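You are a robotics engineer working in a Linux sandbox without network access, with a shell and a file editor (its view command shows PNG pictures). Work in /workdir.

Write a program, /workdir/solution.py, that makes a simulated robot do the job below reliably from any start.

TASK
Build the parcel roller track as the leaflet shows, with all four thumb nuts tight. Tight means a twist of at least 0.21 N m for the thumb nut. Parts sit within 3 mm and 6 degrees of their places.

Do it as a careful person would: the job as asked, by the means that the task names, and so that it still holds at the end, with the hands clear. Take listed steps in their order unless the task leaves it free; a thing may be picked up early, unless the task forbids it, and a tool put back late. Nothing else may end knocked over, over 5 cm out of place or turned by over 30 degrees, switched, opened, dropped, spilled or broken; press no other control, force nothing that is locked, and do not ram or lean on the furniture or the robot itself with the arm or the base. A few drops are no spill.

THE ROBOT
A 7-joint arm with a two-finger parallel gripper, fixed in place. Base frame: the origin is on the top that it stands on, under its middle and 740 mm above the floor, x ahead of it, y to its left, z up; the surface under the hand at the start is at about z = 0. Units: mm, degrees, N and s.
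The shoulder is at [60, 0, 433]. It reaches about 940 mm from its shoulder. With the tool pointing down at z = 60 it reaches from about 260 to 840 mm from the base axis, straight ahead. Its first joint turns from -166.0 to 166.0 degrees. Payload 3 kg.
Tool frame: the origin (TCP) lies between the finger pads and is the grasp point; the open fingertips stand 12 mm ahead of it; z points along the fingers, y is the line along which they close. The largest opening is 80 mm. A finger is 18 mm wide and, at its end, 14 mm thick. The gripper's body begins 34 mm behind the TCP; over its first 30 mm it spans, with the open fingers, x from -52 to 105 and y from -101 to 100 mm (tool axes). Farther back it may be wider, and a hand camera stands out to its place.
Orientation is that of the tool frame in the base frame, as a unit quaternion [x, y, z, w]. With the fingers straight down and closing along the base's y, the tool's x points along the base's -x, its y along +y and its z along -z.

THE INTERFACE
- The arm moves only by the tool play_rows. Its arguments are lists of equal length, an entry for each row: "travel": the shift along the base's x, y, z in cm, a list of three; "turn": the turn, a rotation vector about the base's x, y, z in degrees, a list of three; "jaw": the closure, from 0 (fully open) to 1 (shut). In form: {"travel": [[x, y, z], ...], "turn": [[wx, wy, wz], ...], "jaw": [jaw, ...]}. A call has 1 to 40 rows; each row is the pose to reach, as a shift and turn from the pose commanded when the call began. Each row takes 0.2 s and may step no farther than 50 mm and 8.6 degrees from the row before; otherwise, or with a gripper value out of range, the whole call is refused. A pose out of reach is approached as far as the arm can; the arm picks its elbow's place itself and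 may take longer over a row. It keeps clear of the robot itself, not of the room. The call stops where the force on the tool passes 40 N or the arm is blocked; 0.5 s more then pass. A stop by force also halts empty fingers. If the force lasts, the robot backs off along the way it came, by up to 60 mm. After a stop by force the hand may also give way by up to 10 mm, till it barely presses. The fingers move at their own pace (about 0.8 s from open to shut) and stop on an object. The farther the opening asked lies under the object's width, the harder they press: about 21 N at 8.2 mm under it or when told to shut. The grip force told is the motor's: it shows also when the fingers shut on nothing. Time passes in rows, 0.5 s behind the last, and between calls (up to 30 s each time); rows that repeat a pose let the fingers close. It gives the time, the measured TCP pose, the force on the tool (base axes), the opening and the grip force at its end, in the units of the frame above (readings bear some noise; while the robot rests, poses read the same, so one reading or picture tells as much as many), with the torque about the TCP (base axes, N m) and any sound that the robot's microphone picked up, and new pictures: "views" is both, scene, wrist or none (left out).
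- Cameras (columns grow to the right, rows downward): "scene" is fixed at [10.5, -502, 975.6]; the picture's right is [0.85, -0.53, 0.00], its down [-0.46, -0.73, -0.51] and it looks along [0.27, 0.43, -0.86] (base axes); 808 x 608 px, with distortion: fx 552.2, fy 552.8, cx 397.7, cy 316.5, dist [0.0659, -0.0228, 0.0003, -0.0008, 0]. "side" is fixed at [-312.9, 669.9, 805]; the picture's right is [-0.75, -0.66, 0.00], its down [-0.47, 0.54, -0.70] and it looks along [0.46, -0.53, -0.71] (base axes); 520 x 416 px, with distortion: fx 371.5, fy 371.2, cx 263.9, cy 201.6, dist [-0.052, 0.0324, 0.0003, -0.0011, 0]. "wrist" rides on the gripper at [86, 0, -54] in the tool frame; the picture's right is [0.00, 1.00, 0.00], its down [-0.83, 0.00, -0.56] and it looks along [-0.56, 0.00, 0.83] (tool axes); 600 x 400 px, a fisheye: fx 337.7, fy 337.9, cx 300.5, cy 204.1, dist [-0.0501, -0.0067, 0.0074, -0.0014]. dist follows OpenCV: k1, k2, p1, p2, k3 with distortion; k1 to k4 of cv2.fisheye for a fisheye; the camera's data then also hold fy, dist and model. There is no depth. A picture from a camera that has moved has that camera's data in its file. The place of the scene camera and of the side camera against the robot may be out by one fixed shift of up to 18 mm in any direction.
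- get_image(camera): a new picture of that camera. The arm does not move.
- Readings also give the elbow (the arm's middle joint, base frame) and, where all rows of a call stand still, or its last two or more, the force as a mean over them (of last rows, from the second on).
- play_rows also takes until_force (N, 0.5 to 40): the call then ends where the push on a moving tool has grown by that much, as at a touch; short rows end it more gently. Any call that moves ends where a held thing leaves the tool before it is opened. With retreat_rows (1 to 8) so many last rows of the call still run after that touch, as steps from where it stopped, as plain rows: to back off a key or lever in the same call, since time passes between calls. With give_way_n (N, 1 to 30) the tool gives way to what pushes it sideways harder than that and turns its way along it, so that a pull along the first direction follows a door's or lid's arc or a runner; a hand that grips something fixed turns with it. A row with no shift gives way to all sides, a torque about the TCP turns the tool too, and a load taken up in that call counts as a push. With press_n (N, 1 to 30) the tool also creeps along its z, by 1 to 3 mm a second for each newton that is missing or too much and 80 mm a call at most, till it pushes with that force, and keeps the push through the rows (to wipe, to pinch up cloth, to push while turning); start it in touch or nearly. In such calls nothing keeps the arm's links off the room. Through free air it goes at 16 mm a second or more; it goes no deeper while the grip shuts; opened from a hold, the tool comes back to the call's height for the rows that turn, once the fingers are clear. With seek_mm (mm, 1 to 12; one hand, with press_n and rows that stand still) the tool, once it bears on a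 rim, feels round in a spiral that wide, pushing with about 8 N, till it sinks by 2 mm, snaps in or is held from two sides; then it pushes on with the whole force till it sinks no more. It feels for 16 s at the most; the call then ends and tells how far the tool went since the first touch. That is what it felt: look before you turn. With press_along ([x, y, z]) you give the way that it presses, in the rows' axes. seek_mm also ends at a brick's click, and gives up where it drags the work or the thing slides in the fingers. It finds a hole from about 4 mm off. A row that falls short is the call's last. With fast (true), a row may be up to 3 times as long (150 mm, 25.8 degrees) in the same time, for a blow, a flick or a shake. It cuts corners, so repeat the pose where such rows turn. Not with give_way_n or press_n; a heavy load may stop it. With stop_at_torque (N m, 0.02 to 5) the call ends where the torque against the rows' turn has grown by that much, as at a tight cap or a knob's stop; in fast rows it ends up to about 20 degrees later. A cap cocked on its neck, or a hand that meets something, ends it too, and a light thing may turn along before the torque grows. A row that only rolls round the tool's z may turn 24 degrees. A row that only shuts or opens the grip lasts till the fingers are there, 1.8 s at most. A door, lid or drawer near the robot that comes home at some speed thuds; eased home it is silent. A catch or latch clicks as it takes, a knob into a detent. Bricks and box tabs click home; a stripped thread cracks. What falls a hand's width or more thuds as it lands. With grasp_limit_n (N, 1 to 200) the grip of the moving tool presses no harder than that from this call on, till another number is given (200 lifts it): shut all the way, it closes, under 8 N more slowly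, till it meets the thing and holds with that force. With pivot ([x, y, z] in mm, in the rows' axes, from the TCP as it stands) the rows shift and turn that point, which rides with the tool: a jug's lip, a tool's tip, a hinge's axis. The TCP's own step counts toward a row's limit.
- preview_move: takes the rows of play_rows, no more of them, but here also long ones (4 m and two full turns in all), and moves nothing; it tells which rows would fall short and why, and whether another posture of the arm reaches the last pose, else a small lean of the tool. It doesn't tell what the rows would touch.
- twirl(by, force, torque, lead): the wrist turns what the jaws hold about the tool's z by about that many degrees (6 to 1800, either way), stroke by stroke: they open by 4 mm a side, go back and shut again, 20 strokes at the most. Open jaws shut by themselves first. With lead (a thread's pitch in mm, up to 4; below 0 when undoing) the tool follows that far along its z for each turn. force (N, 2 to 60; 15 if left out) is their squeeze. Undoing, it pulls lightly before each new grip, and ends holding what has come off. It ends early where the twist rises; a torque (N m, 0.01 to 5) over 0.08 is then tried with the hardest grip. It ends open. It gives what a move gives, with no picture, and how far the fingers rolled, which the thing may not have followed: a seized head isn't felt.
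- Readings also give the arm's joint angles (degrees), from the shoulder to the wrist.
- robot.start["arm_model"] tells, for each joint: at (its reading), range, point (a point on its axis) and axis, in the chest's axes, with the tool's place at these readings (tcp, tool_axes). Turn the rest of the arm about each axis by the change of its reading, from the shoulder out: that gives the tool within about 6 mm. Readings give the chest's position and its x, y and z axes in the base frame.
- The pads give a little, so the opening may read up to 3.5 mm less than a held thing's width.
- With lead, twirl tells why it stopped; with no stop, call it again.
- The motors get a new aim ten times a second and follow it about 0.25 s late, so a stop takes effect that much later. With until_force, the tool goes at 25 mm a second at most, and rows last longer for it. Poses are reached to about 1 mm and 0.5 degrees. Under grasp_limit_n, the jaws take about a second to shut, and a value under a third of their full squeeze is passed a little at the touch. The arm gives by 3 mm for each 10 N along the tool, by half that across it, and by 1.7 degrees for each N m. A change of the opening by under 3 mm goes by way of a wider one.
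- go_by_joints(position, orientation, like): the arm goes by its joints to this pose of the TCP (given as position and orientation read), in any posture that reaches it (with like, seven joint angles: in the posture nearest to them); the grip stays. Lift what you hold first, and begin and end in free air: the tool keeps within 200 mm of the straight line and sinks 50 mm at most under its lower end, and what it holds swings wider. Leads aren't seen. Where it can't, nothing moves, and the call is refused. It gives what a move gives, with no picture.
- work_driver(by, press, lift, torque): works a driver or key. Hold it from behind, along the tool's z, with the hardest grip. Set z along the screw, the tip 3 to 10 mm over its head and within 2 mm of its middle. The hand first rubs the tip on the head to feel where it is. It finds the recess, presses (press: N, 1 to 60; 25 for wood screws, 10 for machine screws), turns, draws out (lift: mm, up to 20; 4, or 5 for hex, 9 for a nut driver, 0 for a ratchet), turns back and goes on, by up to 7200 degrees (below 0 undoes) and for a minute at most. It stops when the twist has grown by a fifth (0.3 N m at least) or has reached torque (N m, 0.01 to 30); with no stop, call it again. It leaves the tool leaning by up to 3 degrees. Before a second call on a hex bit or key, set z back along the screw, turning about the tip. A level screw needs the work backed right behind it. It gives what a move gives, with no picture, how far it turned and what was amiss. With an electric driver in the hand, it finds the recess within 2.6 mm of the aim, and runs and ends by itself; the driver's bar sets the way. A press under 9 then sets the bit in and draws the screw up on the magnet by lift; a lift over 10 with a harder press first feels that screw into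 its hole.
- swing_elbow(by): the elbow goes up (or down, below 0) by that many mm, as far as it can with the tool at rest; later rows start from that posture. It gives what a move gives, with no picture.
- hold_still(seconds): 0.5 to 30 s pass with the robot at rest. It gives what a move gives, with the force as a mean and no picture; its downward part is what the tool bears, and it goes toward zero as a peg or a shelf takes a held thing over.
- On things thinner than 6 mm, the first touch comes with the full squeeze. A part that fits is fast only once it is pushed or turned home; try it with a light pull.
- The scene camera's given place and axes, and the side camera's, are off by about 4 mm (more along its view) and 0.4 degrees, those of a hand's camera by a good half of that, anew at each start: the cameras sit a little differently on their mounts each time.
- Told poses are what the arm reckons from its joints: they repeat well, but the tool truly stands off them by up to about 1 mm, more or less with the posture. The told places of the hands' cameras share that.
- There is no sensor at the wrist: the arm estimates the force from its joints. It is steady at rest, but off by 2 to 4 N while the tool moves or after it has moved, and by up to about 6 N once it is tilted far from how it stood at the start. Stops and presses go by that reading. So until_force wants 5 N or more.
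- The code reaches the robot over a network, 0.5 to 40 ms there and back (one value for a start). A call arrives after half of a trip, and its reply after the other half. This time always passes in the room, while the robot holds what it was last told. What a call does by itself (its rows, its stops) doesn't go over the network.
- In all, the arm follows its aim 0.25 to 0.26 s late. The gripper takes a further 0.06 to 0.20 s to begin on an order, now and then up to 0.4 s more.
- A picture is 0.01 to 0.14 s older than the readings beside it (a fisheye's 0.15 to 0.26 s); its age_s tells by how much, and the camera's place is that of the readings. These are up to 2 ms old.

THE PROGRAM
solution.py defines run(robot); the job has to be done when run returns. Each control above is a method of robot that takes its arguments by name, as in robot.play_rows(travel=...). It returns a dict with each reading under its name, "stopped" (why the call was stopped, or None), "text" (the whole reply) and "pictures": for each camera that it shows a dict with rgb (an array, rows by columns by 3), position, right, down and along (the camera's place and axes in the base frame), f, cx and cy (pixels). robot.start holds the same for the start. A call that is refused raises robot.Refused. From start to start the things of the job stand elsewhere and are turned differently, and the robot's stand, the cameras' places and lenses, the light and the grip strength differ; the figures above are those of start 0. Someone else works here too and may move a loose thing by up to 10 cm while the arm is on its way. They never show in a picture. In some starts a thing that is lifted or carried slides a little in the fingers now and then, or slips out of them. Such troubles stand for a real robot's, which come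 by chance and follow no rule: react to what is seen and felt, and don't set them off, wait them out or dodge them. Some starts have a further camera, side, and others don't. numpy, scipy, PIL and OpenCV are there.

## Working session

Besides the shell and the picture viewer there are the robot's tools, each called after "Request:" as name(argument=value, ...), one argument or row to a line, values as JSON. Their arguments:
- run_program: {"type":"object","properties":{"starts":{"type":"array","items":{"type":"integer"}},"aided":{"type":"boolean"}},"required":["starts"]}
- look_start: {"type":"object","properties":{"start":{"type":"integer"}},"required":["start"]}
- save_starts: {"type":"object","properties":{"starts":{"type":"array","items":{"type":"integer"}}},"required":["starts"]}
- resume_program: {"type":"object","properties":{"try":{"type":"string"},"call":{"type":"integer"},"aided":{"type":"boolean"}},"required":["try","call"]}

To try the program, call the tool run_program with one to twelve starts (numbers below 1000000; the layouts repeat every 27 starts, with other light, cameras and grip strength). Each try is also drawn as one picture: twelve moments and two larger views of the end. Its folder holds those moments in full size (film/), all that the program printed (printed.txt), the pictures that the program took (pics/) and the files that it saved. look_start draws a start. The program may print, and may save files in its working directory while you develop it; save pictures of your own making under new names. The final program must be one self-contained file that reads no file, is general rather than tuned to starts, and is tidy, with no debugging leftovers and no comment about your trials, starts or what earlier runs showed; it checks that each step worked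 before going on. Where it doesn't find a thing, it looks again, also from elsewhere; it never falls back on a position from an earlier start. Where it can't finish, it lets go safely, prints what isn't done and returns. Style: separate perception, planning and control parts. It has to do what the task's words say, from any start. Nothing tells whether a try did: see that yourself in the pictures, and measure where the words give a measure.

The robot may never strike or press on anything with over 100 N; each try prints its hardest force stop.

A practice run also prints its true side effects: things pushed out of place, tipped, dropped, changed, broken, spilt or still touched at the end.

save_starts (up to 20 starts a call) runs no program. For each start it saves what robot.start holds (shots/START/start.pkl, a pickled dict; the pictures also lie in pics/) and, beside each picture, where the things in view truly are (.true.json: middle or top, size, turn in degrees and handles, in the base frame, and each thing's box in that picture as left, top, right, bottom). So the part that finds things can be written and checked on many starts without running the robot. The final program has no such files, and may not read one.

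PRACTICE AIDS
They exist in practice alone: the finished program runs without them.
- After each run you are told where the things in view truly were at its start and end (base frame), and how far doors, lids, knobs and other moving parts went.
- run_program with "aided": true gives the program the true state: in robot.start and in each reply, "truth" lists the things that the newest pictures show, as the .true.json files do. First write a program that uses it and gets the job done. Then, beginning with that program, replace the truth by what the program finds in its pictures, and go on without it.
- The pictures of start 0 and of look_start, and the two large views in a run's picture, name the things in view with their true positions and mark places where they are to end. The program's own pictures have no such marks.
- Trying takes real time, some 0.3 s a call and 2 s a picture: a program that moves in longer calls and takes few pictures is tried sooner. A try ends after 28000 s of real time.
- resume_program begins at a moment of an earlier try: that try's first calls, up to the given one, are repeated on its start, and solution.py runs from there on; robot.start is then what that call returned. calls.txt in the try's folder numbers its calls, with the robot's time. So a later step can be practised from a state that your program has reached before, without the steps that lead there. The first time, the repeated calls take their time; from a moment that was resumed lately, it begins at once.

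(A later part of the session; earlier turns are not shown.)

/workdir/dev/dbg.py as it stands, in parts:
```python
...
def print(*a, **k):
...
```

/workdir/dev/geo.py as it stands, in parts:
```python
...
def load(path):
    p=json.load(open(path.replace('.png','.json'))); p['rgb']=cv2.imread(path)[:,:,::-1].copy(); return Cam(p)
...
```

Request:
run_program(
  starts=[216,217,219,226],
)

```text
start 216: the program ran to its end; ended at 2245 s after 1364 calls; force stops 1, the hardest at 40 N; side effects: none; picture: runs/053_start216/film.png
truly, at the start (base frame, mm): track frame middle [315.0, 135.0, 45.0], turned -90.0 degrees; steel roller middle [93.0, 267.0, 15.0], turned 166.0 degrees; steel roller middle [260.0, 450.0, 23.0], turned 0.0 degrees; steel roller middle [65.0, 454.0, 15.0], turned -20.0 degrees; steel roller middle [360.0, 450.0, 23.0], turned 0.0 degrees; brake roller middle [460.0, 450.0, 23.0], turned 0.0 degrees; steel roller middle [410.0, 450.0, 23.0], turned 0.0 degrees; brake roller middle [606.0, 499.0, 15.0], turned 113.0 degrees; end stop middle [335.0, 590.0, 33.0], turned -90.0 degrees; keeper bar middle [370.0, -92.0, 20.0], turned 0.0 degrees; guide rail middle [370.0, -176.0, 24.0], turned 0.0 degrees; keeper bar middle [370.0, -134.0, 20.0], turned 0.0 degrees; guide rail middle [370.0, -218.0, 24.0], turned 0.0 degrees; spacer middle [612.0, -312.0, 10.0], turned 106.0 degrees; spacer middle [144.0, -360.0, 10.0], turned -75.0 degrees; spacer middle [347.0, -298.0, 18.0], turned 135.0 degrees
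truly, at the end (base frame, mm): track frame middle [311.0, 135.0, 45.0], turned -91.0 degrees; steel roller middle [310.0, 65.0, 34.0], turned 90.0 degrees; steel roller middle [312.0, 191.0, 34.0], turned 90.0 degrees; steel roller middle [313.0, 274.0, 34.0], turned 90.0 degrees; steel roller middle [312.0, 148.0, 34.0], turned -90.0 degrees; brake roller middle [312.0, 107.0, 34.0], turned -90.0 degrees; steel roller middle [312.0, 232.0, 34.0], turned -91.0 degrees; brake roller middle [311.0, 22.0, 34.0], turned -91.0 degrees; end stop middle [309.0, -12.0, 55.0], turned 90.0 degrees; keeper bar middle [233.0, 135.0, 42.0], turned 89.0 degrees; guide rail middle [388.0, 133.0, 70.0], turned 89.0 degrees; keeper bar middle [389.0, 134.0, 42.0], turned 90.0 degrees; guide rail middle [233.0, 135.0, 70.0], turned -90.0 degrees; spacer middle [388.0, -38.0, 54.0], turned -79.0 degrees; spacer middle [390.0, 306.0, 54.0], turned -118.0 degrees; spacer middle [234.0, 308.0, 54.0], turned -155.0 degrees
Setback: the guide rail did not settle in its place.
Setback: the guide rail did not settle in its place.
The roller track is built and its four nuts are tight.

start 217: the program ran to its end; ended at 2007 s after 1232 calls; force stops 0; side effects: none; picture: runs/053_start217/film.png
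truly, at the start (base frame, mm): track frame middle [302.0, 137.0, 45.0], turned -84.0 degrees; steel roller middle [328.0, 687.0, 15.0], turned -52.0 degrees; steel roller middle [158.0, 451.0, 15.0], turned 3.0 degrees; steel roller middle [310.0, 450.0, 23.0], turned 0.0 degrees; steel roller middle [360.0, 450.0, 23.0], turned 0.0 degrees; brake roller middle [460.0, 450.0, 23.0], turned 0.0 degrees; steel roller middle [410.0, 450.0, 23.0], turned 0.0 degrees; brake roller middle [516.0, 602.0, 15.0], turned 116.0 degrees; end stop middle [335.0, 590.0, 33.0], turned -90.0 degrees; keeper bar middle [370.0, -92.0, 20.0], turned 0.0 degrees; guide rail middle [370.0, -176.0, 24.0], turned 0.0 degrees; keeper bar middle [370.0, -134.0, 20.0], turned 0.0 degrees; guide rail middle [369.0, -212.0, 24.0], turned 0.0 degrees; spacer middle [265.0, -311.0, 18.0], turned 62.0 degrees; spacer middle [236.0, -414.0, 10.0], turned 165.0 degrees; spacer middle [588.0, -301.0, 10.0], turned -62.0 degrees
truly, at the end (base frame, mm): track frame middle [301.0, 137.0, 45.0], turned -84.0 degrees; steel roller middle [287.0, 276.0, 34.0], turned -84.0 degrees; steel roller middle [307.0, 67.0, 34.0], turned -84.0 degrees; steel roller middle [296.0, 193.0, 34.0], turned -84.0 degrees; steel roller middle [291.0, 235.0, 34.0], turned -84.0 degrees; brake roller middle [311.0, 25.0, 34.0], turned -84.0 degrees; steel roller middle [299.0, 151.0, 34.0], turned 96.0 degrees; brake roller middle [303.0, 108.0, 34.0], turned 96.0 degrees; end stop middle [315.0, -10.0, 55.0], turned 96.0 degrees; keeper bar middle [223.0, 129.0, 42.0], turned 96.0 degrees; guide rail middle [379.0, 144.0, 70.0], turned 96.0 degrees; keeper bar middle [379.0, 144.0, 42.0], turned 96.0 degrees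; guide rail middle [223.0, 129.0, 70.0], turned 96.0 degrees; spacer middle [206.0, 300.0, 54.0], turned 162.0 degrees; spacer middle [241.0, -43.0, 54.0], turned -161.0 degrees; spacer middle [396.0, -27.0, 54.0], turned 134.0 degrees
Setback: the fingers missed the thumb nut.
Setback: something was in the way of the fingers at the thumb nut.
Setback: the thumb nut was not where it had been seen.
The roller track is built and its four nuts are tight.

start 219: the program ran to its end; ended at 1922 s after 1185 calls; force stops 0; side effects: none; picture: runs/053_start219/film.png
truly, at the start (base frame, mm): track frame middle [300.0, 245.0, 45.0], turned -90.0 degrees; steel roller middle [210.0, 550.0, 23.0], turned 0.0 degrees; steel roller middle [178.0, 730.0, 15.0], turned 88.0 degrees; steel roller middle [87.0, 337.0, 15.0], turned 52.0 degrees; steel roller middle [360.0, 550.0, 23.0], turned 0.0 degrees; brake roller middle [460.0, 550.0, 23.0], turned 0.0 degrees; steel roller middle [110.0, 522.0, 15.0], turned -170.0 degrees; brake roller middle [606.0, 568.0, 15.0], turned 28.0 degrees; end stop middle [335.0, 690.0, 33.0], turned -90.0 degrees; keeper bar middle [370.0, 8.0, 20.0], turned 0.0 degrees; guide rail middle [370.0, -82.0, 24.0], turned 0.0 degrees; keeper bar middle [370.0, -34.0, 20.0], turned 0.0 degrees; guide rail middle [370.0, -118.0, 24.0], turned 0.0 degrees; spacer middle [418.0, -216.0, 18.0], turned -76.0 degrees; spacer middle [330.0, -325.0, 10.0], turned -98.0 degrees; spacer middle [438.0, 167.0, 10.0], turned -141.0 degrees
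truly, at the end (base frame, mm): track frame middle [298.0, 245.0, 45.0], turned -90.0 degrees; steel roller middle [298.0, 343.0, 34.0], turned -90.0 degrees; steel roller middle [298.0, 385.0, 34.0], turned -90.0 degrees; steel roller middle [298.0, 174.0, 34.0], turned 90.0 degrees; steel roller middle [298.0, 258.0, 34.0], turned -90.0 degrees; brake roller middle [299.0, 217.0, 34.0], turned -90.0 degrees; steel roller middle [299.0, 300.0, 34.0], turned -90.0 degrees; brake roller middle [299.0, 132.0, 34.0], turned 90.0 degrees; end stop middle [300.0, 98.0, 55.0], turned 90.0 degrees; keeper bar middle [220.0, 244.0, 42.0], turned 90.0 degrees; guide rail middle [376.0, 244.0, 70.0], turned 90.0 degrees; keeper bar middle [376.0, 245.0, 42.0], turned 90.0 degrees; guide rail middle [220.0, 244.0, 70.0], turned 90.0 degrees; spacer middle [375.0, 417.0, 54.0], turned -115.0 degrees; spacer middle [221.0, 72.0, 54.0], turned 51.0 degrees; spacer middle [219.0, 416.0, 54.0], turned -144.0 degrees
The roller track is built and its four nuts are tight.

start 226: the program ran to its end; ended at 1996 s after 1198 calls; force stops 0; side effects: none; picture: runs/053_start226/film.png
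truly, at the start (base frame, mm): track frame middle [355.0, 147.0, 45.0], turned -93.0 degrees; steel roller middle [49.0, 496.0, 15.0], turned -163.0 degrees; steel roller middle [201.0, 700.0, 15.0], turned -89.0 degrees; steel roller middle [310.0, 450.0, 23.0], turned 0.0 degrees; steel roller middle [111.0, 317.0, 15.0], turned 3.0 degrees; brake roller middle [461.0, 473.0, 23.0], turned 2.0 degrees; steel roller middle [409.0, 439.0, 23.0], turned 0.0 degrees; brake roller middle [550.0, 462.0, 15.0], turned 2.0 degrees; end stop middle [335.0, 590.0, 33.0], turned -90.0 degrees; keeper bar middle [375.0, -93.0, 20.0], turned 0.0 degrees; guide rail middle [370.0, -176.0, 24.0], turned 0.0 degrees; keeper bar middle [368.0, -132.0, 20.0], turned 1.0 degrees; guide rail middle [370.0, -218.0, 24.0], turned 0.0 degrees; spacer middle [302.0, -294.0, 18.0], turned -155.0 degrees; spacer middle [353.0, -295.0, 18.0], turned -86.0 degrees; spacer middle [415.0, -400.0, 10.0], turned -72.0 degrees
truly, at the end (base frame, mm): track frame middle [354.0, 146.0, 45.0], turned -93.0 degrees; steel roller middle [356.0, 203.0, 34.0], turned -93.0 degrees; steel roller middle [361.0, 287.0, 34.0], turned 87.0 degrees; steel roller middle [358.0, 244.0, 34.0], turned -93.0 degrees; steel roller middle [354.0, 160.0, 34.0], turned 87.0 degrees; brake roller middle [352.0, 118.0, 34.0], turned 87.0 degrees; steel roller middle [350.0, 77.0, 34.0], turned 87.0 degrees; brake roller middle [348.0, 34.0, 34.0], turned -93.0 degrees; end stop middle [347.0, -1.0, 55.0], turned -93.0 degrees; keeper bar middle [275.0, 149.0, 42.0], turned 87.0 degrees; guide rail middle [431.0, 142.0, 70.0], turned 87.0 degrees; keeper bar middle [431.0, 143.0, 42.0], turned 87.0 degrees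; guide rail middle [275.0, 150.0, 70.0], turned 87.0 degrees; spacer middle [440.0, 314.0, 54.0], turned 151.0 degrees; spacer middle [285.0, 322.0, 54.0], turned -118.0 degrees; spacer middle [267.0, -21.0, 54.0], turned -23.0 degrees
Setback: something was in the way of the fingers at the thumb nut.
The roller track is built and its four nuts are tight.
```

```bash
cd /workdir/runs; python3 - <<'E'
import glob,cv2,numpy as np
ims=[]
for r in ['049_start174','049_start182','050_start196','050_start211','050_start215','053_start216','053_start217','053_start219','053_start226']:
    fs=sorted(glob.glob(r+'/pics/*_wrist.png'),key=lambda f:int(f.split('/')[-1].split('_')[0]))
    im=cv2.imread(fs[-1]); cv2.putText(im,r,(10,25),0,0.8,(0,0,255),2); ims.append(im)
cv2.imwrite('/workdir/v/a.png',np.vstack([np.hstack(ims[i:i+3]) for i in (0,3,6)]))
E
cd 053_start216; python3 - <<'E'
import glob,json,cv2,numpy as np
fs=sorted(glob.glob('pics/*_wrist.png'),key=lambda f:int(f.split('/')[-1].split('_')[0]))
def tcp(f):
    j=json.load(open(f[:-4]+'.json')); 
    R=np.array([j['right'],j['down'],j['along']]).T
    M=np.array([[0,1,0],[-0.83,0,-0.56],[-0.56,0,0.83]]).T
    T=R@M.T; p=np.array(j['position'])-T@[86,0,-54]
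    return f"{f[5:-10]}:{p[0]:.0f},{p[1]:.0f},{p[2]:.0f}/t{np.degrees(np.arccos(min(1,-T[2,2]))):.0f}"
print(' '.join(tcp(f) for f in fs[108:160]))
E
```

```text
534:245,-239,99/t30 536:542,-190,109/t0 539:371,-219,109/t0 554:236,135,123/t0 559:347,156,188/t15 563:355,153,186/t15 569:237,134,123/t0 577:237,133,88/t0 580:237,134,123/t0 584:356,152,187/t15 587:348,155,188/t15 589:265,307,154/t0 591:302,-46,129/t30 595:265,305,160/t0 599:289,-72,139/t30 606:239,133,162/t0 621:236,134,124/t0 628:347,155,188/t15 632:355,153,186/t15 639:237,136,124/t0 646:237,136,90/t0 649:237,136,124/t0 653:347,156,188/t15 655:266,307,154/t0 657:298,-59,129/t30 661:267,307,161/t0 663:289,-70,134/t30 669:240,135,158/t0 684:237,134,124/t0 691:348,156,188/t15 695:356,153,187/t15 702:236,134,125/t0 708:236,133,90/t0 711:236,133,125/t0 715:356,153,187/t15 718:348,156,188/t15 721:198,-207,109/t0 724:528,-153,111/t0 727:371,-177,108/t0 739:392,135,123/t0 749:355,152,187/t15 753:347,155,188/t15 757:393,136,122/t0 759:356,153,187/t15 763:347,155,188/t15 767:392,135,122/t0 775:392,135,75/t0 779:392,135,122/t0 781:356,153,187/t15 783:441,10,126/t0 787:456,-9,97/t15 797:237,307,131/t15
```

View /workdir/v/a.png

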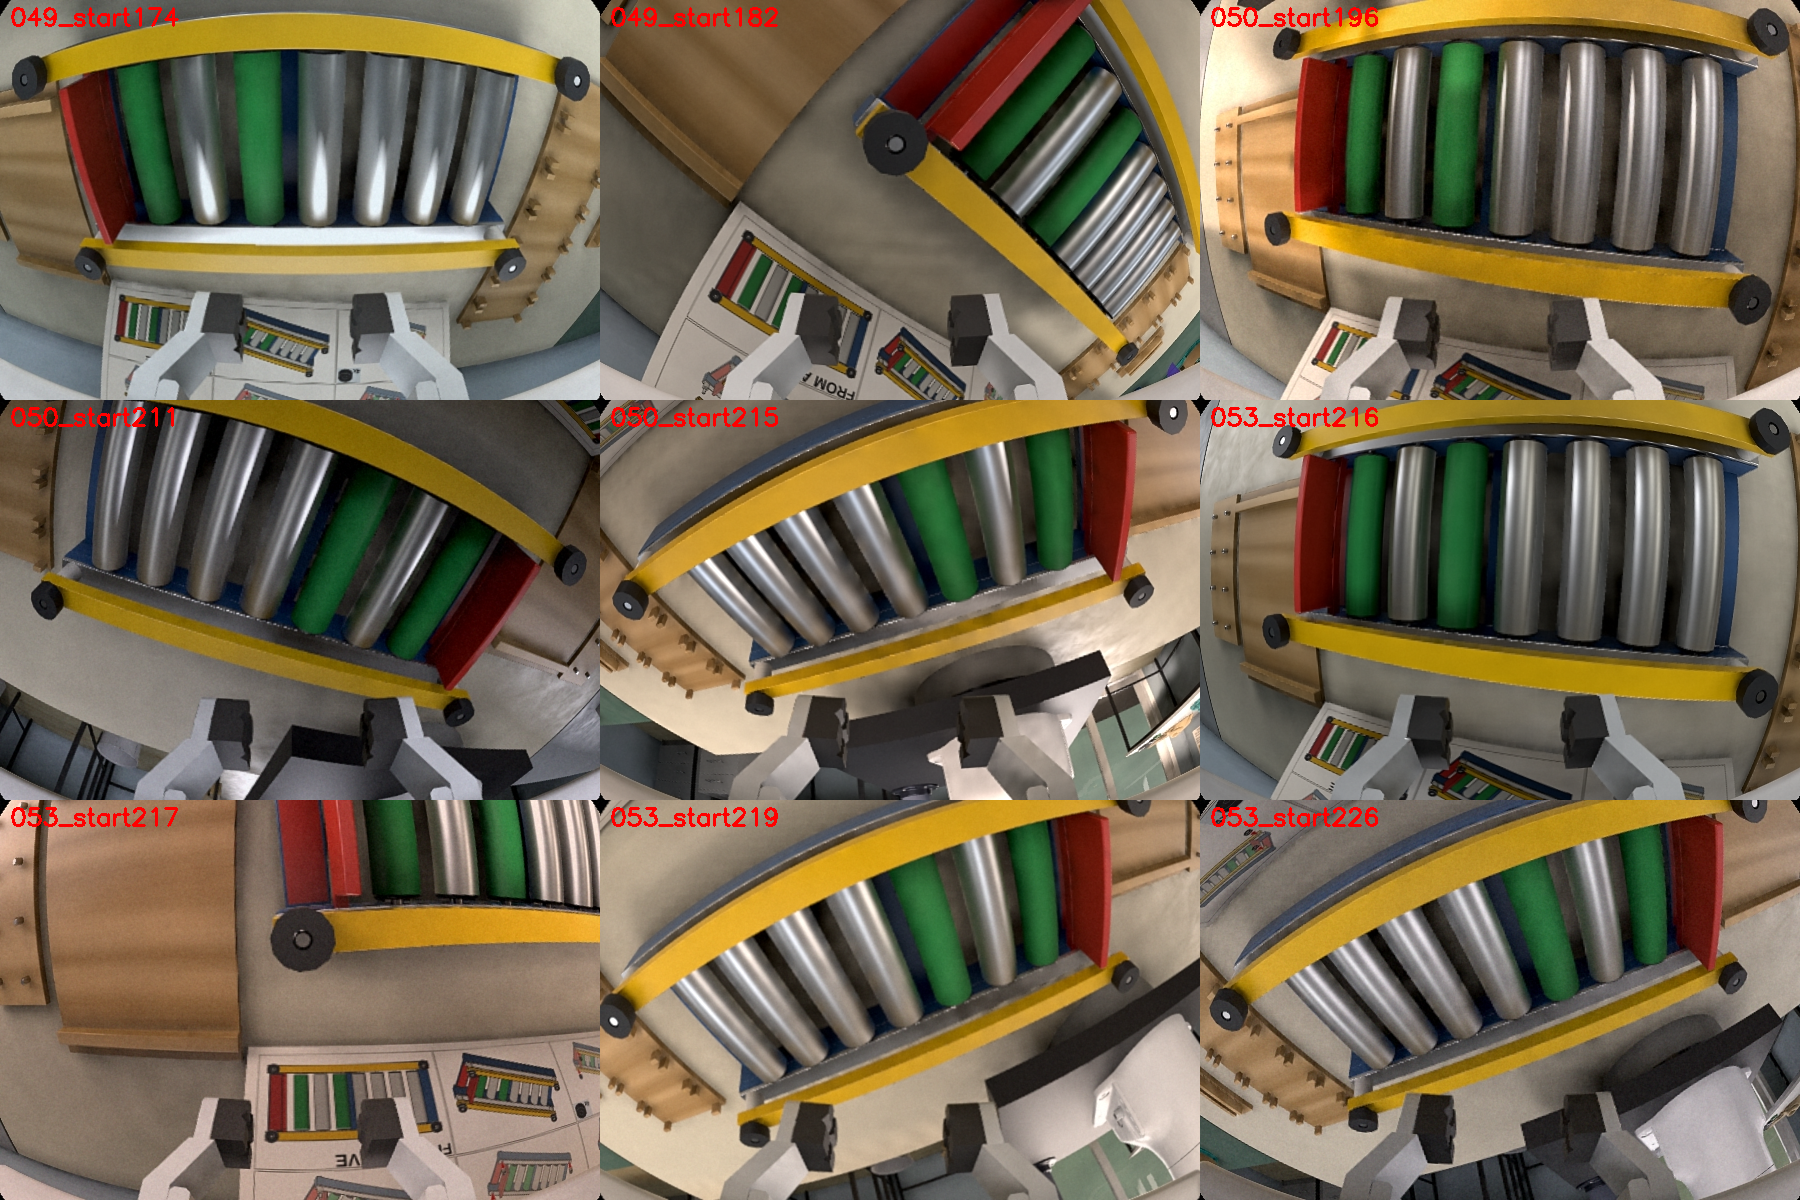

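```bash
cd /workdir; cmp solution.py dev/final_v2.py && echo same; wc solution.py; grep -n -i -E "debug|truth|open\(|pickle|imwrite|np\.load|np\.save" solution.py; ls runs | tail -5
```

```text
same
  2700  14486 122206 solution.py
052_start77
053_start216
053_start217
053_start219
053_start226
```

```bash
cd /workdir; cat runs/053_start216/printed.txt | tail -40; grep -n "did not settle" solution.py
```

```text
Setback: the guide rail did not settle in its place.
Setback: the guide rail did not settle in its place.
The roller track is built and its four nuts are tight.
2578:        raise Trouble(f"the {step.kind.name} did not settle in its place")
```

```bash
cd /workdir; grep -n -E "^class |^def |^    def |^# " solution.py | head -250
```

```text
17:class Trouble(Exception):
21:# ======================================================================================
22:# Geometry
23:# ======================================================================================
25:def pose(at=(0, 0, 0), yaw=0.0, pitch=0.0, roll=0.0):
35:def twist(vectors):
44:def rotation_vector(matrix):
48:def inverse(matrix):
52:def apply(matrix, points):
56:def shifted(matrix, by):
62:def raised(matrix, height):
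66:def heading(vector):
70:def wrapped(angle, period=360.0):
74:def length(vectors):
78:def unit(vectors):
82:def apart(first, second):
87:def are_close(first, second, shift, turn):
92:def line_samples(start, end, step):
99:def slab_span(start, direction, half):
106:def signed_distance(excess):
111:class Solid:
114:    def __init__(self, frame, half):
118:    def moved(self, matrix):
121:    def grown(self, by):
124:    def distance(self, points):
127:    def hides(self, eye, points):
134:    def edges(self, eye, step):
143:class Box(Solid):
145:    def spanning(cls, x, y, z):
149:    def excess(self, points):
152:    def span(self, start, direction):
156:    def local_edges(self, eye, step):
167:class Rod(Solid):
171:    def upright(cls, radius, z, at=(0, 0)):
175:    def along_x(cls, radius, x):
178:    def excess(self, points):
182:    def span(self, start, direction):
190:    def rim(self, side, step):
197:    def shows_end(self, side, eye):
201:    def local_edges(self, eye, step):
214:class Bore(Rod):
217:    def distance(self, points):
220:    def hides(self, eye, points):
223:    def local_edges(self, eye, step):
227:def placed(solids, matrix):
231:def hidden(solids, eye, points):
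238:def gap(solids, centres, radii):
246:# ======================================================================================
247:# The parts in their own axes: x runs along a part, and the fingers close along its y
248:# ======================================================================================
250:def ramp(value, low, high):
254:def excess_of(colours, weights):
259:def blue(colours):
263:def green(colours):
268:def red(colours):
272:def yellow(colours):
276:def yellowish(colours):
281:def woodiness(colours):
285:def grey(colours):
291:def lightness(colours):
297:def whiteness(colours):
302:def darkness(colours):
307:class Model:
315:    def edges(self, eye):
324:class Stance:
336:    def is_round(self):
341:class Kind(Model):
361:    def width(self):
365:    def is_ring(self):
369:    def is_bar(self):
373:    def is_roller(self):
377:    def is_square_edged(self):
381:    def skin(self):
388:    def ends(self):
392:def roller(name, tint):
405:def bar(name, thickness, tint, look, rises):
418:def ring(name, solids, bore, **traits):
457:def frame_model():
470:def finger_solids(opening):
479:def finger_lines(side):
491:def outline(*corners):
501:# In the table's axes, x towards the wall: wall, window sill and what the next tables carry.
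513:class Part:
521:    def solids(self):
525:    def spheres(self):
532:    def offset_from(self, where):
538:def solids_of(parts):
543:class Room:
548:    def furniture(self):
552:    def ground(self, height):
558:    def cover(self):
563:class Racks:
568:    def __init__(self, chart, covered):
573:    def margin(self, points):
577:    def distance(self, points, heights):
582:class Scene:
596:    def work(self):
600:    def things(self, without=None):
603:    def obstacles(self, without=None):
606:    def airspace(self, floor=58):
613:# ======================================================================================
614:# Perception: pictures, and fitting a model's edges to them
615:# ======================================================================================
621:def edge_field(colours):
630:class View:
633:    def __init__(self, picture, tool, opening):
644:    def eye(self):
647:    def from_pose(self, tool):
653:    def behind(self, solids):
659:    def blind_to(self, points):
667:    def sharpness(self, points):
672:    def project(self, points):
680:    def shows(self, points, cover=(), border=4):
688:    def colours(self, pixels):
694:    def layer(self, measure):
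699:    def edges(self, blur, tint=None):
705:class Trace:
710:    def __init__(self, view, model, where, reach, cover=()):
723:    def measure(self, tint):
738:    def slopes(self, where):
743:    def nearest_edges(self):
755:class Fit:
761:def best_of(finds):
765:def robust_step(rows, offsets, weights, prior, drift, scale):
776:def visible_traces(model, where, views, reach, cover):
781:def edge_support(model, where, views, cover=()):
790:def agreement(view, pixels, tangents, blur, tint):
797:def alignment(view, points, directions, poses, blur, tint=None):
799:    def pixels_of(spots, frames):
807:def scan(model, where, views, extent, cover=()):
828:def fit(model, where, views, prior, cover=(), reaches=(6, 4, 3, 2, 2)):
844:class Calibration:
847:    def __init__(self, views):
863:    def correct(self, view):
868:# ======================================================================================
869:# Perception: charts of the table, and matching outlines on them
870:# ======================================================================================
872:class Chart:
875:    def __init__(self, origin, half, cell):
880:    def look_up(self, layer, points):
886:    def mosaic(self, views, measure, cover=()):
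904:    def matches(self, layers, template, reach, yaws, count=1, spacing=0.0, combine=sum):
928:def mean_over(region):
932:def oblong(x, y, half_length, half_width):
936:def outline_template(half_length, half_width, blur):
938:    def template(x, y, yaw):
946:# ======================================================================================
947:# Perception: the room and the frame
948:# ======================================================================================
953:def find_room(views):
974:def frame_template(x, y, yaw):
982:def find_frame(room, views, built=()):
996:def measure_frame(where, views, doubt, cover, built=()):
998:    def hiding(frame):
1005:def find_racks(room, views):
1017:def best_views(views, where, count, cover=()):
1026:# ======================================================================================
1027:# Perception: the loose parts
1028:# ======================================================================================
1030:def part_template(kind, stance):
1034:    def round_template(x, y, yaw):
1041:    def oblong_template(x, y, yaw):
1051:def weakest(scores):
1055:def guesses(kind, stance, area, half, views, cover):
1071:def overlaps(part, solids):
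1078:def leeway(stance, shift, rise, sway):
1085:def likeness(part, views, cover):
1096:def examine(part, views, cover, rise):
1101:    def improved(best, start, extent):
1121:def views_of(part, views, cover):
1128:def distinct(parts):
1137:def best_reading(kind, stance, where, views, cover, rise):
1145:def rolled_bar(kind, where, views, cover):
1159:def recognise(part, views, cover):
1178:def find_parts(kind, count, area, half, views, cover, known):
1200:def line_merits(view, ends, count, tint):
1206:def long_edges(view, area, tint):
1221:def find_propped_bars(kind, area, views, leaflet, cover, known):
1243:def fit_held(load, view):
1259:def fit_seated(kind, seat, views, cover):
1274:# ======================================================================================
1275:# Planning: the arm's postures and paths
1276:# ======================================================================================
1288:def sphere_row(start, end, radius, count):
1318:def link_frames(joints):
1331:def postures(tool, margin=3.0):
1333:    def dot(first, second):
1369:def within_reach(tool):
1376:def limit_room(joints):
1381:def carried(frames, spheres):
1385:def arm_spheres(frames, hand=HAND_SPHERES):
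1392:def own_gap(frames, hand=HAND_SPHERES):
1409:def hand_spheres(opening, load=None):
1418:def arm_gap(frames, solids):
1423:def shortfall(value, wanted):
1427:def strain(joints):
1434:def crowding(ways, hand, solids, racks):
1450:def easy_postures(tool, hand, solids, berth=OWN_BERTH):
1460:def best_stance(tool, hand, solids, onward=None):
1470:def clearances(joints, hand, solids):
1475:def leg_is_free(start, end, hand, solids, berth):
1482:def nearest_postures(tools, joints):
1488:def way_out(joints, hand, solids):
1506:def detours(start, goal):
1526:def shortest_route(nodes, hand, solids, barred, berth):
1548:def plan_route(start, goal, hand, solids, barred=()):
1559:# ======================================================================================
1560:# Planning: where to look from
1561:# ======================================================================================
1563:def lookout(bearing, radius, height, pitch):
1567:def first_lookouts(offset=0.0):
1572:def plan_survey(room, camera, views, count, hand):
1576:    def merit(view):
1596:def plan_look(scene, target, distance, hand, other_eyes=(), axis=np.zeros(3),
1624:def plan_frame_looks(scene, hand):
1632:# ======================================================================================
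1633:# Planning: the order of the work, and the grips
1634:# ======================================================================================
1642:class Step:
1657:def leaflet_steps():
1658:    def on_studs(kind, z, drops, places):
1675:class Errand:
1695:    def tool(self):
1699:def cheapest(*errands):
1703:def backed_off(tool, by):
1707:def tilt(tool):
1711:def reaching_way(tool):
1716:def sinking_way(tool, height):
1720:def hovers(tool):
1728:def staged(errand, hand, scene):
1742:def easiest(errands, opening, obstacles, scene, load=None, bound=np.inf):
1758:def approach_opening(kind, skew=np.eye(4)):
1765:def turning_cost(scene, part, turned):
1775:def plan_pick(scene, part, grip, skew, bound):
1795:def plan_place(scene, step, held):
1808:def grips(kind):
1824:def plan_transfer(scene, parts, step):
1842:def turn_between(first, second, share=1.0):
1849:def rest_height(kind, turned):
1855:def free_places(scene, kind):
1871:def run_out(room, place):
1877:def plan_overhang(scene, load, opening):
1892:def plan_set_down(scene, load, opening):
1917:def plan_rescue(scene, part):
1947:def plan_fetch(scene, parts, step):
1952:def plan_drag(scene, part):
1974:def due_steps(todo):
1979:def plan_next(scene, todo):
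1994:def plan_clearing(scene, todo):
2008:def plan_exit(scene, pick, load):
```

```bash
cd /workdir; sed -n 2025,2400p solution.py
```

```text
    return list(ways[best, [0, 7, -1] if best else [0, -1]])


def plan_spin(scene, nut):
    """The errand that sets the fingers round a nut, and a stroke that the wrist has room for."""
    hand, best, errands = hand_spheres(NUT_OPENING), Errand(), []
    middle = nut[:3, 3] + (0, 0, THUMB_NUT.rises[0])
    tools = np.array([pose(middle, yaw) @ DOWN for yaw in range(0, 360, 5)])
    spheres = carried(tools, hand), hand[:, 3]
    room = np.minimum(gap(OWN_BASE, *spheres), gap(scene.room.furniture, *spheres) - 6)
    for index, stroke in itertools.product(range(len(tools)), (120, 90, 60, 30)):
        least = room.take(index + np.arange(-stroke // 10, stroke // 10 + 1), mode="wrap").min()
        if least > 0 and (stroke == 30 or index % 3 == 0):
            cost, way = 240 / stroke + shortfall(least, 14) / 2, sinking_way(tools[index], 40)
            errands.append(Errand(cost, way, opening=NUT_OPENING, stroke=stroke))
    for errand in sorted(errands, key=lambda errand: errand.cost):
        if errand.cost + LEAST_EFFORT < best.cost:
            errand = staged(errand, hand, scene)
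            if (errand.hover is not None
                    and np.abs(errand.joints[6] - JOINT_RANGE[6]).min() > errand.stroke / 2 + 15):
                best = cheapest(best, errand)
    return best


def plan_pull(scene):
    """If a stud is too near the robot's plate for the fingers: the stud beside it, and a shift."""
    plate, seats = OWN_BASE[0], [scene.frame @ pose((*stud, NUT_SEAT)) for stud in STUDS]
    gaps = [plate.distance(seat[:3, 3]) for seat in seats]
    nearest = seats[int(np.argmin(gaps))]
    if min(gaps) > 40:
        return None
    away = unit((plate.distance(nearest[:3, 3] + np.eye(3)) - min(gaps)) * (1, 1, 0))
    return sorted(seats, key=lambda seat: apart(seat, nearest))[1], away * min(54 - min(gaps), 35)


# ======================================================================================
# Control: the arm
# ======================================================================================

class Loss(Trouble):
    """A part is no longer in the fingers, and has to be looked for."""

    def __init__(self, part, how):
        super().__init__(f"the {part.model.name} {how}")
        self.part = part


class Arm:
    """Moves the robot and keeps its latest readings; load is the held part in the tool's axes."""

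    def __init__(self, robot):
        self.robot, self.calibration, self.load, self.held_at = robot, None, None, 0.0
        self.note(robot.start)
        self.jaw = 1 - self.opening / 80

    def note(self, reply):
        self.tool = pose(reply["position"])
        self.tool[:3, :3] = Rotation.from_quat(reply["orientation"]).as_matrix()
        self.joints, self.opening = np.array(reply["joint angles"], float), reply["finger_gap"]
        if self.load and self.opening < max(self.held_at - 8, 1.5):
            lost, self.load = self.carried_part(), None
            raise Loss(lost, "slipped out of the fingers")
        return reply

    def carried_part(self):
        return Part(self.load.model, self.tool @ self.load.where, self.load.model.stances[0])

    def carried_solids(self):
        return self.carried_part().solids if self.load else []

    def rows(self, shifts, turns=None, **options):
        turns = np.zeros(np.shape(shifts)) if turns is None else turns
        return self.note(self.robot.play_rows(
            travel=(np.asarray(shifts) / 10).tolist(), turn=np.asarray(turns).tolist(),
            jaw=[self.jaw] * len(shifts), **options))

    def move(self, goal, step=25.0, **guards):
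        """Moves the tool straight to a pose, and tells whether nothing stopped it."""
        shift, turn = goal[:3, 3] - self.tool[:3, 3], rotation_vector(goal @ inverse(self.tool))
        count = int(np.clip(np.ceil(max(length(shift) / step, length(turn) / 8)), 1, 38))
        shares = np.minimum(np.arange(1, count + 2) / count, 1)[:, None]
        return not self.rows(shares * shift, shares * turn, **guards)["stopped"]

    def error(self, goal):
        return float(length(goal[:3, 3] - self.tool[:3, 3]))

    def settle(self, goal, within):
        """Works off the small error that a move leaves."""
        for _ in range(2):
            turn = length(rotation_vector(goal @ inverse(self.tool)))
            if self.error(goal) > within or turn > within / 2:
                self.move(goal)

    def lift(self, goal):
        """Moves the tool up to a pose; a load that holds it back is let go."""
        if not self.move(goal, 14):
            part = self.load and self.carried_part()
            self.grip(self.opening + 6)
            self.move(backed_off(self.tool, 20), 5)
            raise Loss(part, "does not come free") if part else Trouble("the hand is caught")

    def rise(self, height):
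        """Lifts the tool straight up to a height."""
        if self.tool[2, 3] < height - 1:
            self.lift(raised(self.tool, height - self.tool[2, 3]))

    def wiggle(self, depth, radius):
        """Sinks in small circles, so that a held part finds its way past an edge."""
        rows = np.arange(1, 19)
        radii = radius * np.minimum(np.minimum(rows, 18 - rows) / 2, 1)
        angles = rows * np.pi / 3
        shifts = np.c_[radii * np.cos(angles), radii * np.sin(angles), -depth * rows / 18]
        self.rows(np.vstack([shifts, shifts[-1]]), until_force=18)

    def roll(self, by, push=0.0, **guards):
        """Rolls the tool about its z after a small push along it; tells if nothing stopped it."""
        axis = self.tool[:3, 2]
        angles = np.r_[np.linspace(0, by, 2 + int(abs(by) / 23)), by]
        shifts = np.tile(push * axis, (len(angles), 1))
        return not self.rows(shifts, np.outer(angles, axis), **guards)["stopped"]

    def grip(self, opening):
        self.load = None
        self.jaw = float(np.clip(1 - opening / 80, 0, 1))
        self.rows(np.zeros((1, 3)))

    def look(self):
        reply = self.rows(np.zeros((1, 3)), views="wrist")
        view = View(reply["pictures"]["wrist"], self.tool, self.opening)
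        return self.calibration.correct(view) if self.calibration else view

    def swing(self, joints):
        tool = link_frames(joints)[-1][0]
        if self.note(self.robot.go_by_joints(
                position=tool[:3, 3].tolist(), like=joints.tolist(),
                orientation=Rotation.from_matrix(tool[:3, :3]).as_quat().tolist()))["stopped"]:
            self.rows(np.zeros((2, 3)))
            raise Trouble("the arm was stopped on its way")

    def travel(self, goal, solids):
        """Brings the arm to a posture along a free route, and tells whether there was one."""
        hand, barred = hand_spheres(self.opening, self.load), []
        strides = np.array([45, 35, 45, 35, 40, 35, 70]) * (1 if self.load else 1.6)
        while len(barred) < 5:
            route = plan_route(self.joints, goal, hand, solids, barred)
            try:
                for start, end in route:
                    count = 1 + int(np.abs((end - start) / strides).max())
                    for joints in np.linspace(start, end, count + 1)[1:]:
                        self.swing(joints)
                return bool(route)
            except self.robot.Refused:
                barred.append((self.joints, end))
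        return False


# ======================================================================================
# Control: looking around
# ======================================================================================

SEAT_SUPPORT = 0.15


class Scout:
    """Takes the pictures and keeps the scene up to date; missed are finds that did not hold up."""

    def __init__(self, arm):
        self.arm, self.scene, self.surveys, self.missed = arm, None, 0, []

    @property
    def hand(self):
        return hand_spheres(self.arm.opening, self.arm.load)

    def look_from(self, lookouts, airspace=None):
        views = []
        for joints in lookouts:
            if joints is not None and self.arm.travel(joints, airspace or self.scene.airspace()):
                views.append(self.arm.look().behind(self.arm.carried_solids()))
        return views

    def overview(self):
        """Pictures from high up, from other places each time."""
        airspace = self.scene.airspace() if self.scene else [GROUND.grown(200)]
        tools = first_lookouts(wrapped(17 * self.surveys, 45))
        self.surveys += 1
        self.arm.grip(80)
        lookouts = [best_stance(tool, self.hand, airspace)[1] for tool in tools]
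        views = self.look_from(lookouts, airspace) or [self.arm.look()]
        if self.arm.calibration is None:
            self.arm.calibration = Calibration(views)
            views = [self.arm.calibration.correct(view) for view in views]
        return views

    def survey(self, steps):
        """Looks over the whole table for the frame and for the parts that the steps need."""
        views = self.overview()
        room = self.scene.room if self.scene else find_room(views)
        lookouts = plan_survey(room, views[0], views, 13 if self.surveys > 1 else 9, self.hand)
        views += self.look_from(lookouts, [GROUND.grown(100)] + room.furniture)
        built = self.scene.built if self.scene else []
        room = find_room(views)
        frame, racks = find_frame(room, views, built), find_racks(room, views)
        scene = self.scene = Scene(room, frame, racks, built=built)
        for kind in KINDS:
            count = sum(step.kind is kind for step in steps)
            scene.loose += self.find(kind, count, room.table, TABLE_HALF, views) if count else []
        self.missed = []
        self.gauge()

    def find(self, kind, count, area, half, views):
        """New parts of a kind in an area, but none where one has twice failed to show."""
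        scene, missed = self.scene, [part for part in self.missed if part.model is kind]
        phantoms = [first for first, second in itertools.combinations(missed, 2)
                    if apart(first.where, second.where) < 15]
        known = (scene.things() + solids_of(phantoms) + OWN_BASE
                 + [LEAFLET_BOARD.grown(6).moved(scene.room.leaflet)]
                 + [RED_CROSSBAR.moved(scene.frame)] * (kind is END_STOP))
        cover = scene.room.cover + scene.work()
        found = find_parts(kind, count, area, half, views, cover, known)
        if kind.is_bar and sum(part.support > kind.sure for part in found) < count:
            found += find_propped_bars(kind, area, views, scene.room.leaflet, cover, known)
        return distinct(found)[:count]

    def search(self, part):
        """Looks for a part around the place where it was last known, and tells if it found it."""
        spot, views, is_bar = part.where[:3, 3] * (1, 1, 0), [], part.model.is_bar
        for axis in [part.where[:3, 0] * is_bar] * (2 + is_bar) + [np.zeros(3)] * is_bar:
            eyes = [view.eye for view in views]
            views += self.look_from([plan_look(self.scene, spot, 280, self.hand, eyes, axis)])
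        reach = 130 + part.model.half[0]
        found = self.find(part.model, 1, pose(spot), (reach, reach), views) if views else []
        self.scene.loose += found
        return bool(found)

    def sight_frame(self, views, doubt):
        scene = self.scene
        cover = scene.room.cover + solids_of(scene.loose)
        return measure_frame(scene.frame, views, doubt, cover, scene.built)

    def frame_stands(self, views, within):
        """Whether the views show the frame where it was last measured."""
        found = self.sight_frame(views, 5)
        studs = np.c_[STUDS, np.zeros(4)]
        shift = length(apply(found.where, studs) - apply(self.scene.frame, studs)).max()
        return found.support > 1.5 * FRAME_SUPPORT and shift < within

    def gauge(self, within=0.0):
        """Measures the frame anew, unless it stands within so much of its place; returns views."""
        scene = self.scene
        looks = plan_frame_looks(scene, self.hand)
        looks.sort(key=lambda joints: length(joints - self.arm.joints))
        views = self.look_from(looks[:1])
        if within and self.frame_stands(views, within):
            return views
        views += self.look_from(looks[1:])
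        found = self.sight_frame(views, 5)
        if found.support < 1.5 * FRAME_SUPPORT:
            return self.relocate(views)
        scene.frame = found.where
        return views

    def relocate(self, views):
        """Finds the frame again after it has moved, and returns the last views of it."""
        scene, camera = self.scene, self.arm.look()
        views = views + self.look_from(plan_survey(scene.room, camera, views, 5, self.hand))
        scene.frame = find_frame(scene.room, views, scene.built)
        views = self.look_from(plan_frame_looks(scene, self.hand))
        scene.frame = self.sight_frame(views, 8).where
        return views

    def refresh(self, part, views):
        """Corrects a loose part's pose by the views; if they don't show it, it is searched for."""
        kind, cover = part.model, self.scene.room.cover + self.scene.things(part)
        found = recognise(part, views, cover)
        last = fit(kind, found.where, views[-1:], (0.3, 0.3, 0.3, 0, 0, 0), cover, (4, 2)).support
        if found.support < 0.8 * kind.sure or last < 0.55 * kind.sure:
            self.scene.loose.remove(part)
            self.missed.append(part)
            self.search(part)
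            raise Trouble(f"the {kind.name} was not where it had been seen")
        part.where, part.stance = found.where, found.stance

    def close_looks(self, part, other_eyes):
        """Views of a part from close by and from elsewhere than other places of the camera."""
        kind = part.model
        targets = apply(part.where, kind.ends if kind.is_bar else [(0, 0, 0)])
        axis = part.where[:3, 0] * (not kind.is_ring)
        return self.look_from([plan_look(self.scene, target, 150, self.hand, other_eyes, axis)
                               for target in targets])

    def locate(self, part, hover):
        """Looks at a loose part and its neighbours, before the hand goes to hover over it."""
        scene, spheres = self.scene, part.spheres
        views = self.close_looks(part, [] if hover is None else [apply(hover, CAMERA_MOUNT[:3, 3])])
        if views:
            self.refresh(part, views)
        for other in scene.loose:
            if other is not part and gap(other.solids, *spheres) < 40:
                found = examine(other, views, scene.room.cover + scene.things(other), 0)
                if found.support > other.model.sure:
                    other.where = found.where
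        return views

    def inspect(self, step, within):
        """The part that was let go over a step's seat; in doubt, it is looked at again."""
        scene, views = self.scene, [self.arm.look()] + self.gauge(1.3)
        others = [part for part in scene.built if part.where is not step.seat]
        cover = scene.room.cover + placed(FRAME.solids + solids_of(others), scene.frame)
        seat = scene.frame @ step.seat
        found = fit_seated(step.kind, seat, views, cover)
        if found.support < 2 * SEAT_SUPPORT or found.offset_from(seat) > within:
            views += self.close_looks(Part(step.kind, seat), [views[0].eye])
            found = fit_seated(step.kind, seat, views, cover)
        return found


# ======================================================================================
# Control: the work
# ======================================================================================

SAFE_HEIGHT, HELD_SUPPORT = 135.0, 0.2
NUT_TORQUE, STALL_ANGLE, NUT_PLAY = 0.24, 50.0, 1.5
MOST_SETBACKS, MOST_TURNS, MOST_PULLS = 25, 11, 3


class Builder:
    """Carries out the leaflet's steps; todo are those still open, slack the nuts not yet tight."""

    def __init__(self, robot):
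        self.arm = Arm(robot)
        self.scout = Scout(self.arm)
        self.todo, self.slack = leaflet_steps(), []
        self.origin, self.lost, self.pulls = None, None, 0
        self.mishaps = (Trouble, ValueError, IndexError, robot.Refused)

    @property
    def scene(self):
        return self.scout.scene

    def start(self, errand):
        """Brings the arm to where an errand begins, if need be from higher up."""
        for _ in range(2):
            if self.arm.travel(errand.joints, self.scene.airspace()):
                return
            self.arm.rise(SAFE_HEIGHT)
        self.scene.failed.append(errand.tool)
        raise Trouble("there is no free way for the arm")

    def make_room(self, part):
        """Draws a crowded bar aside under the fingertips, and tells whether there was one."""
        arm, errand = self.arm, plan_drag(self.scene, part)
        if not errand.part:
            return False
        *above, touch, end = errand.way
        shift = end[:3, 3] - touch[:3, 3]
        arm.grip(0)
        self.start(errand)
        arm.move(above[0])
        arm.move(raised(touch, -6), 4, until_force=6)
        arm.rows(np.linspace(0, 1, 12)[:, None] * shift, press_n=10)
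        arm.rise(above[0][2, 3])
        self.scene.felt = []
        self.scene.loose.remove(errand.part)
        self.scout.search(errand.part)
        return True

    def approach(self, part, step):
        """Brings the open hand over a part, and returns the pick that suits what it sees there."""
        views = self.scout.locate(part, plan_fetch(self.scene, [part], step).hover)
        pick = plan_fetch(self.scene, [part], step)
        if (self.scene.felt or not pick.part) and self.make_room(part):
            raise Trouble(f"the fingers had no room at the {part.model.name}")
        if not pick.part:
            self.scene.felt = []
            raise Trouble(f"the hand cannot get at the {part.model.name}")
        self.arm.grip(pick.opening)
```

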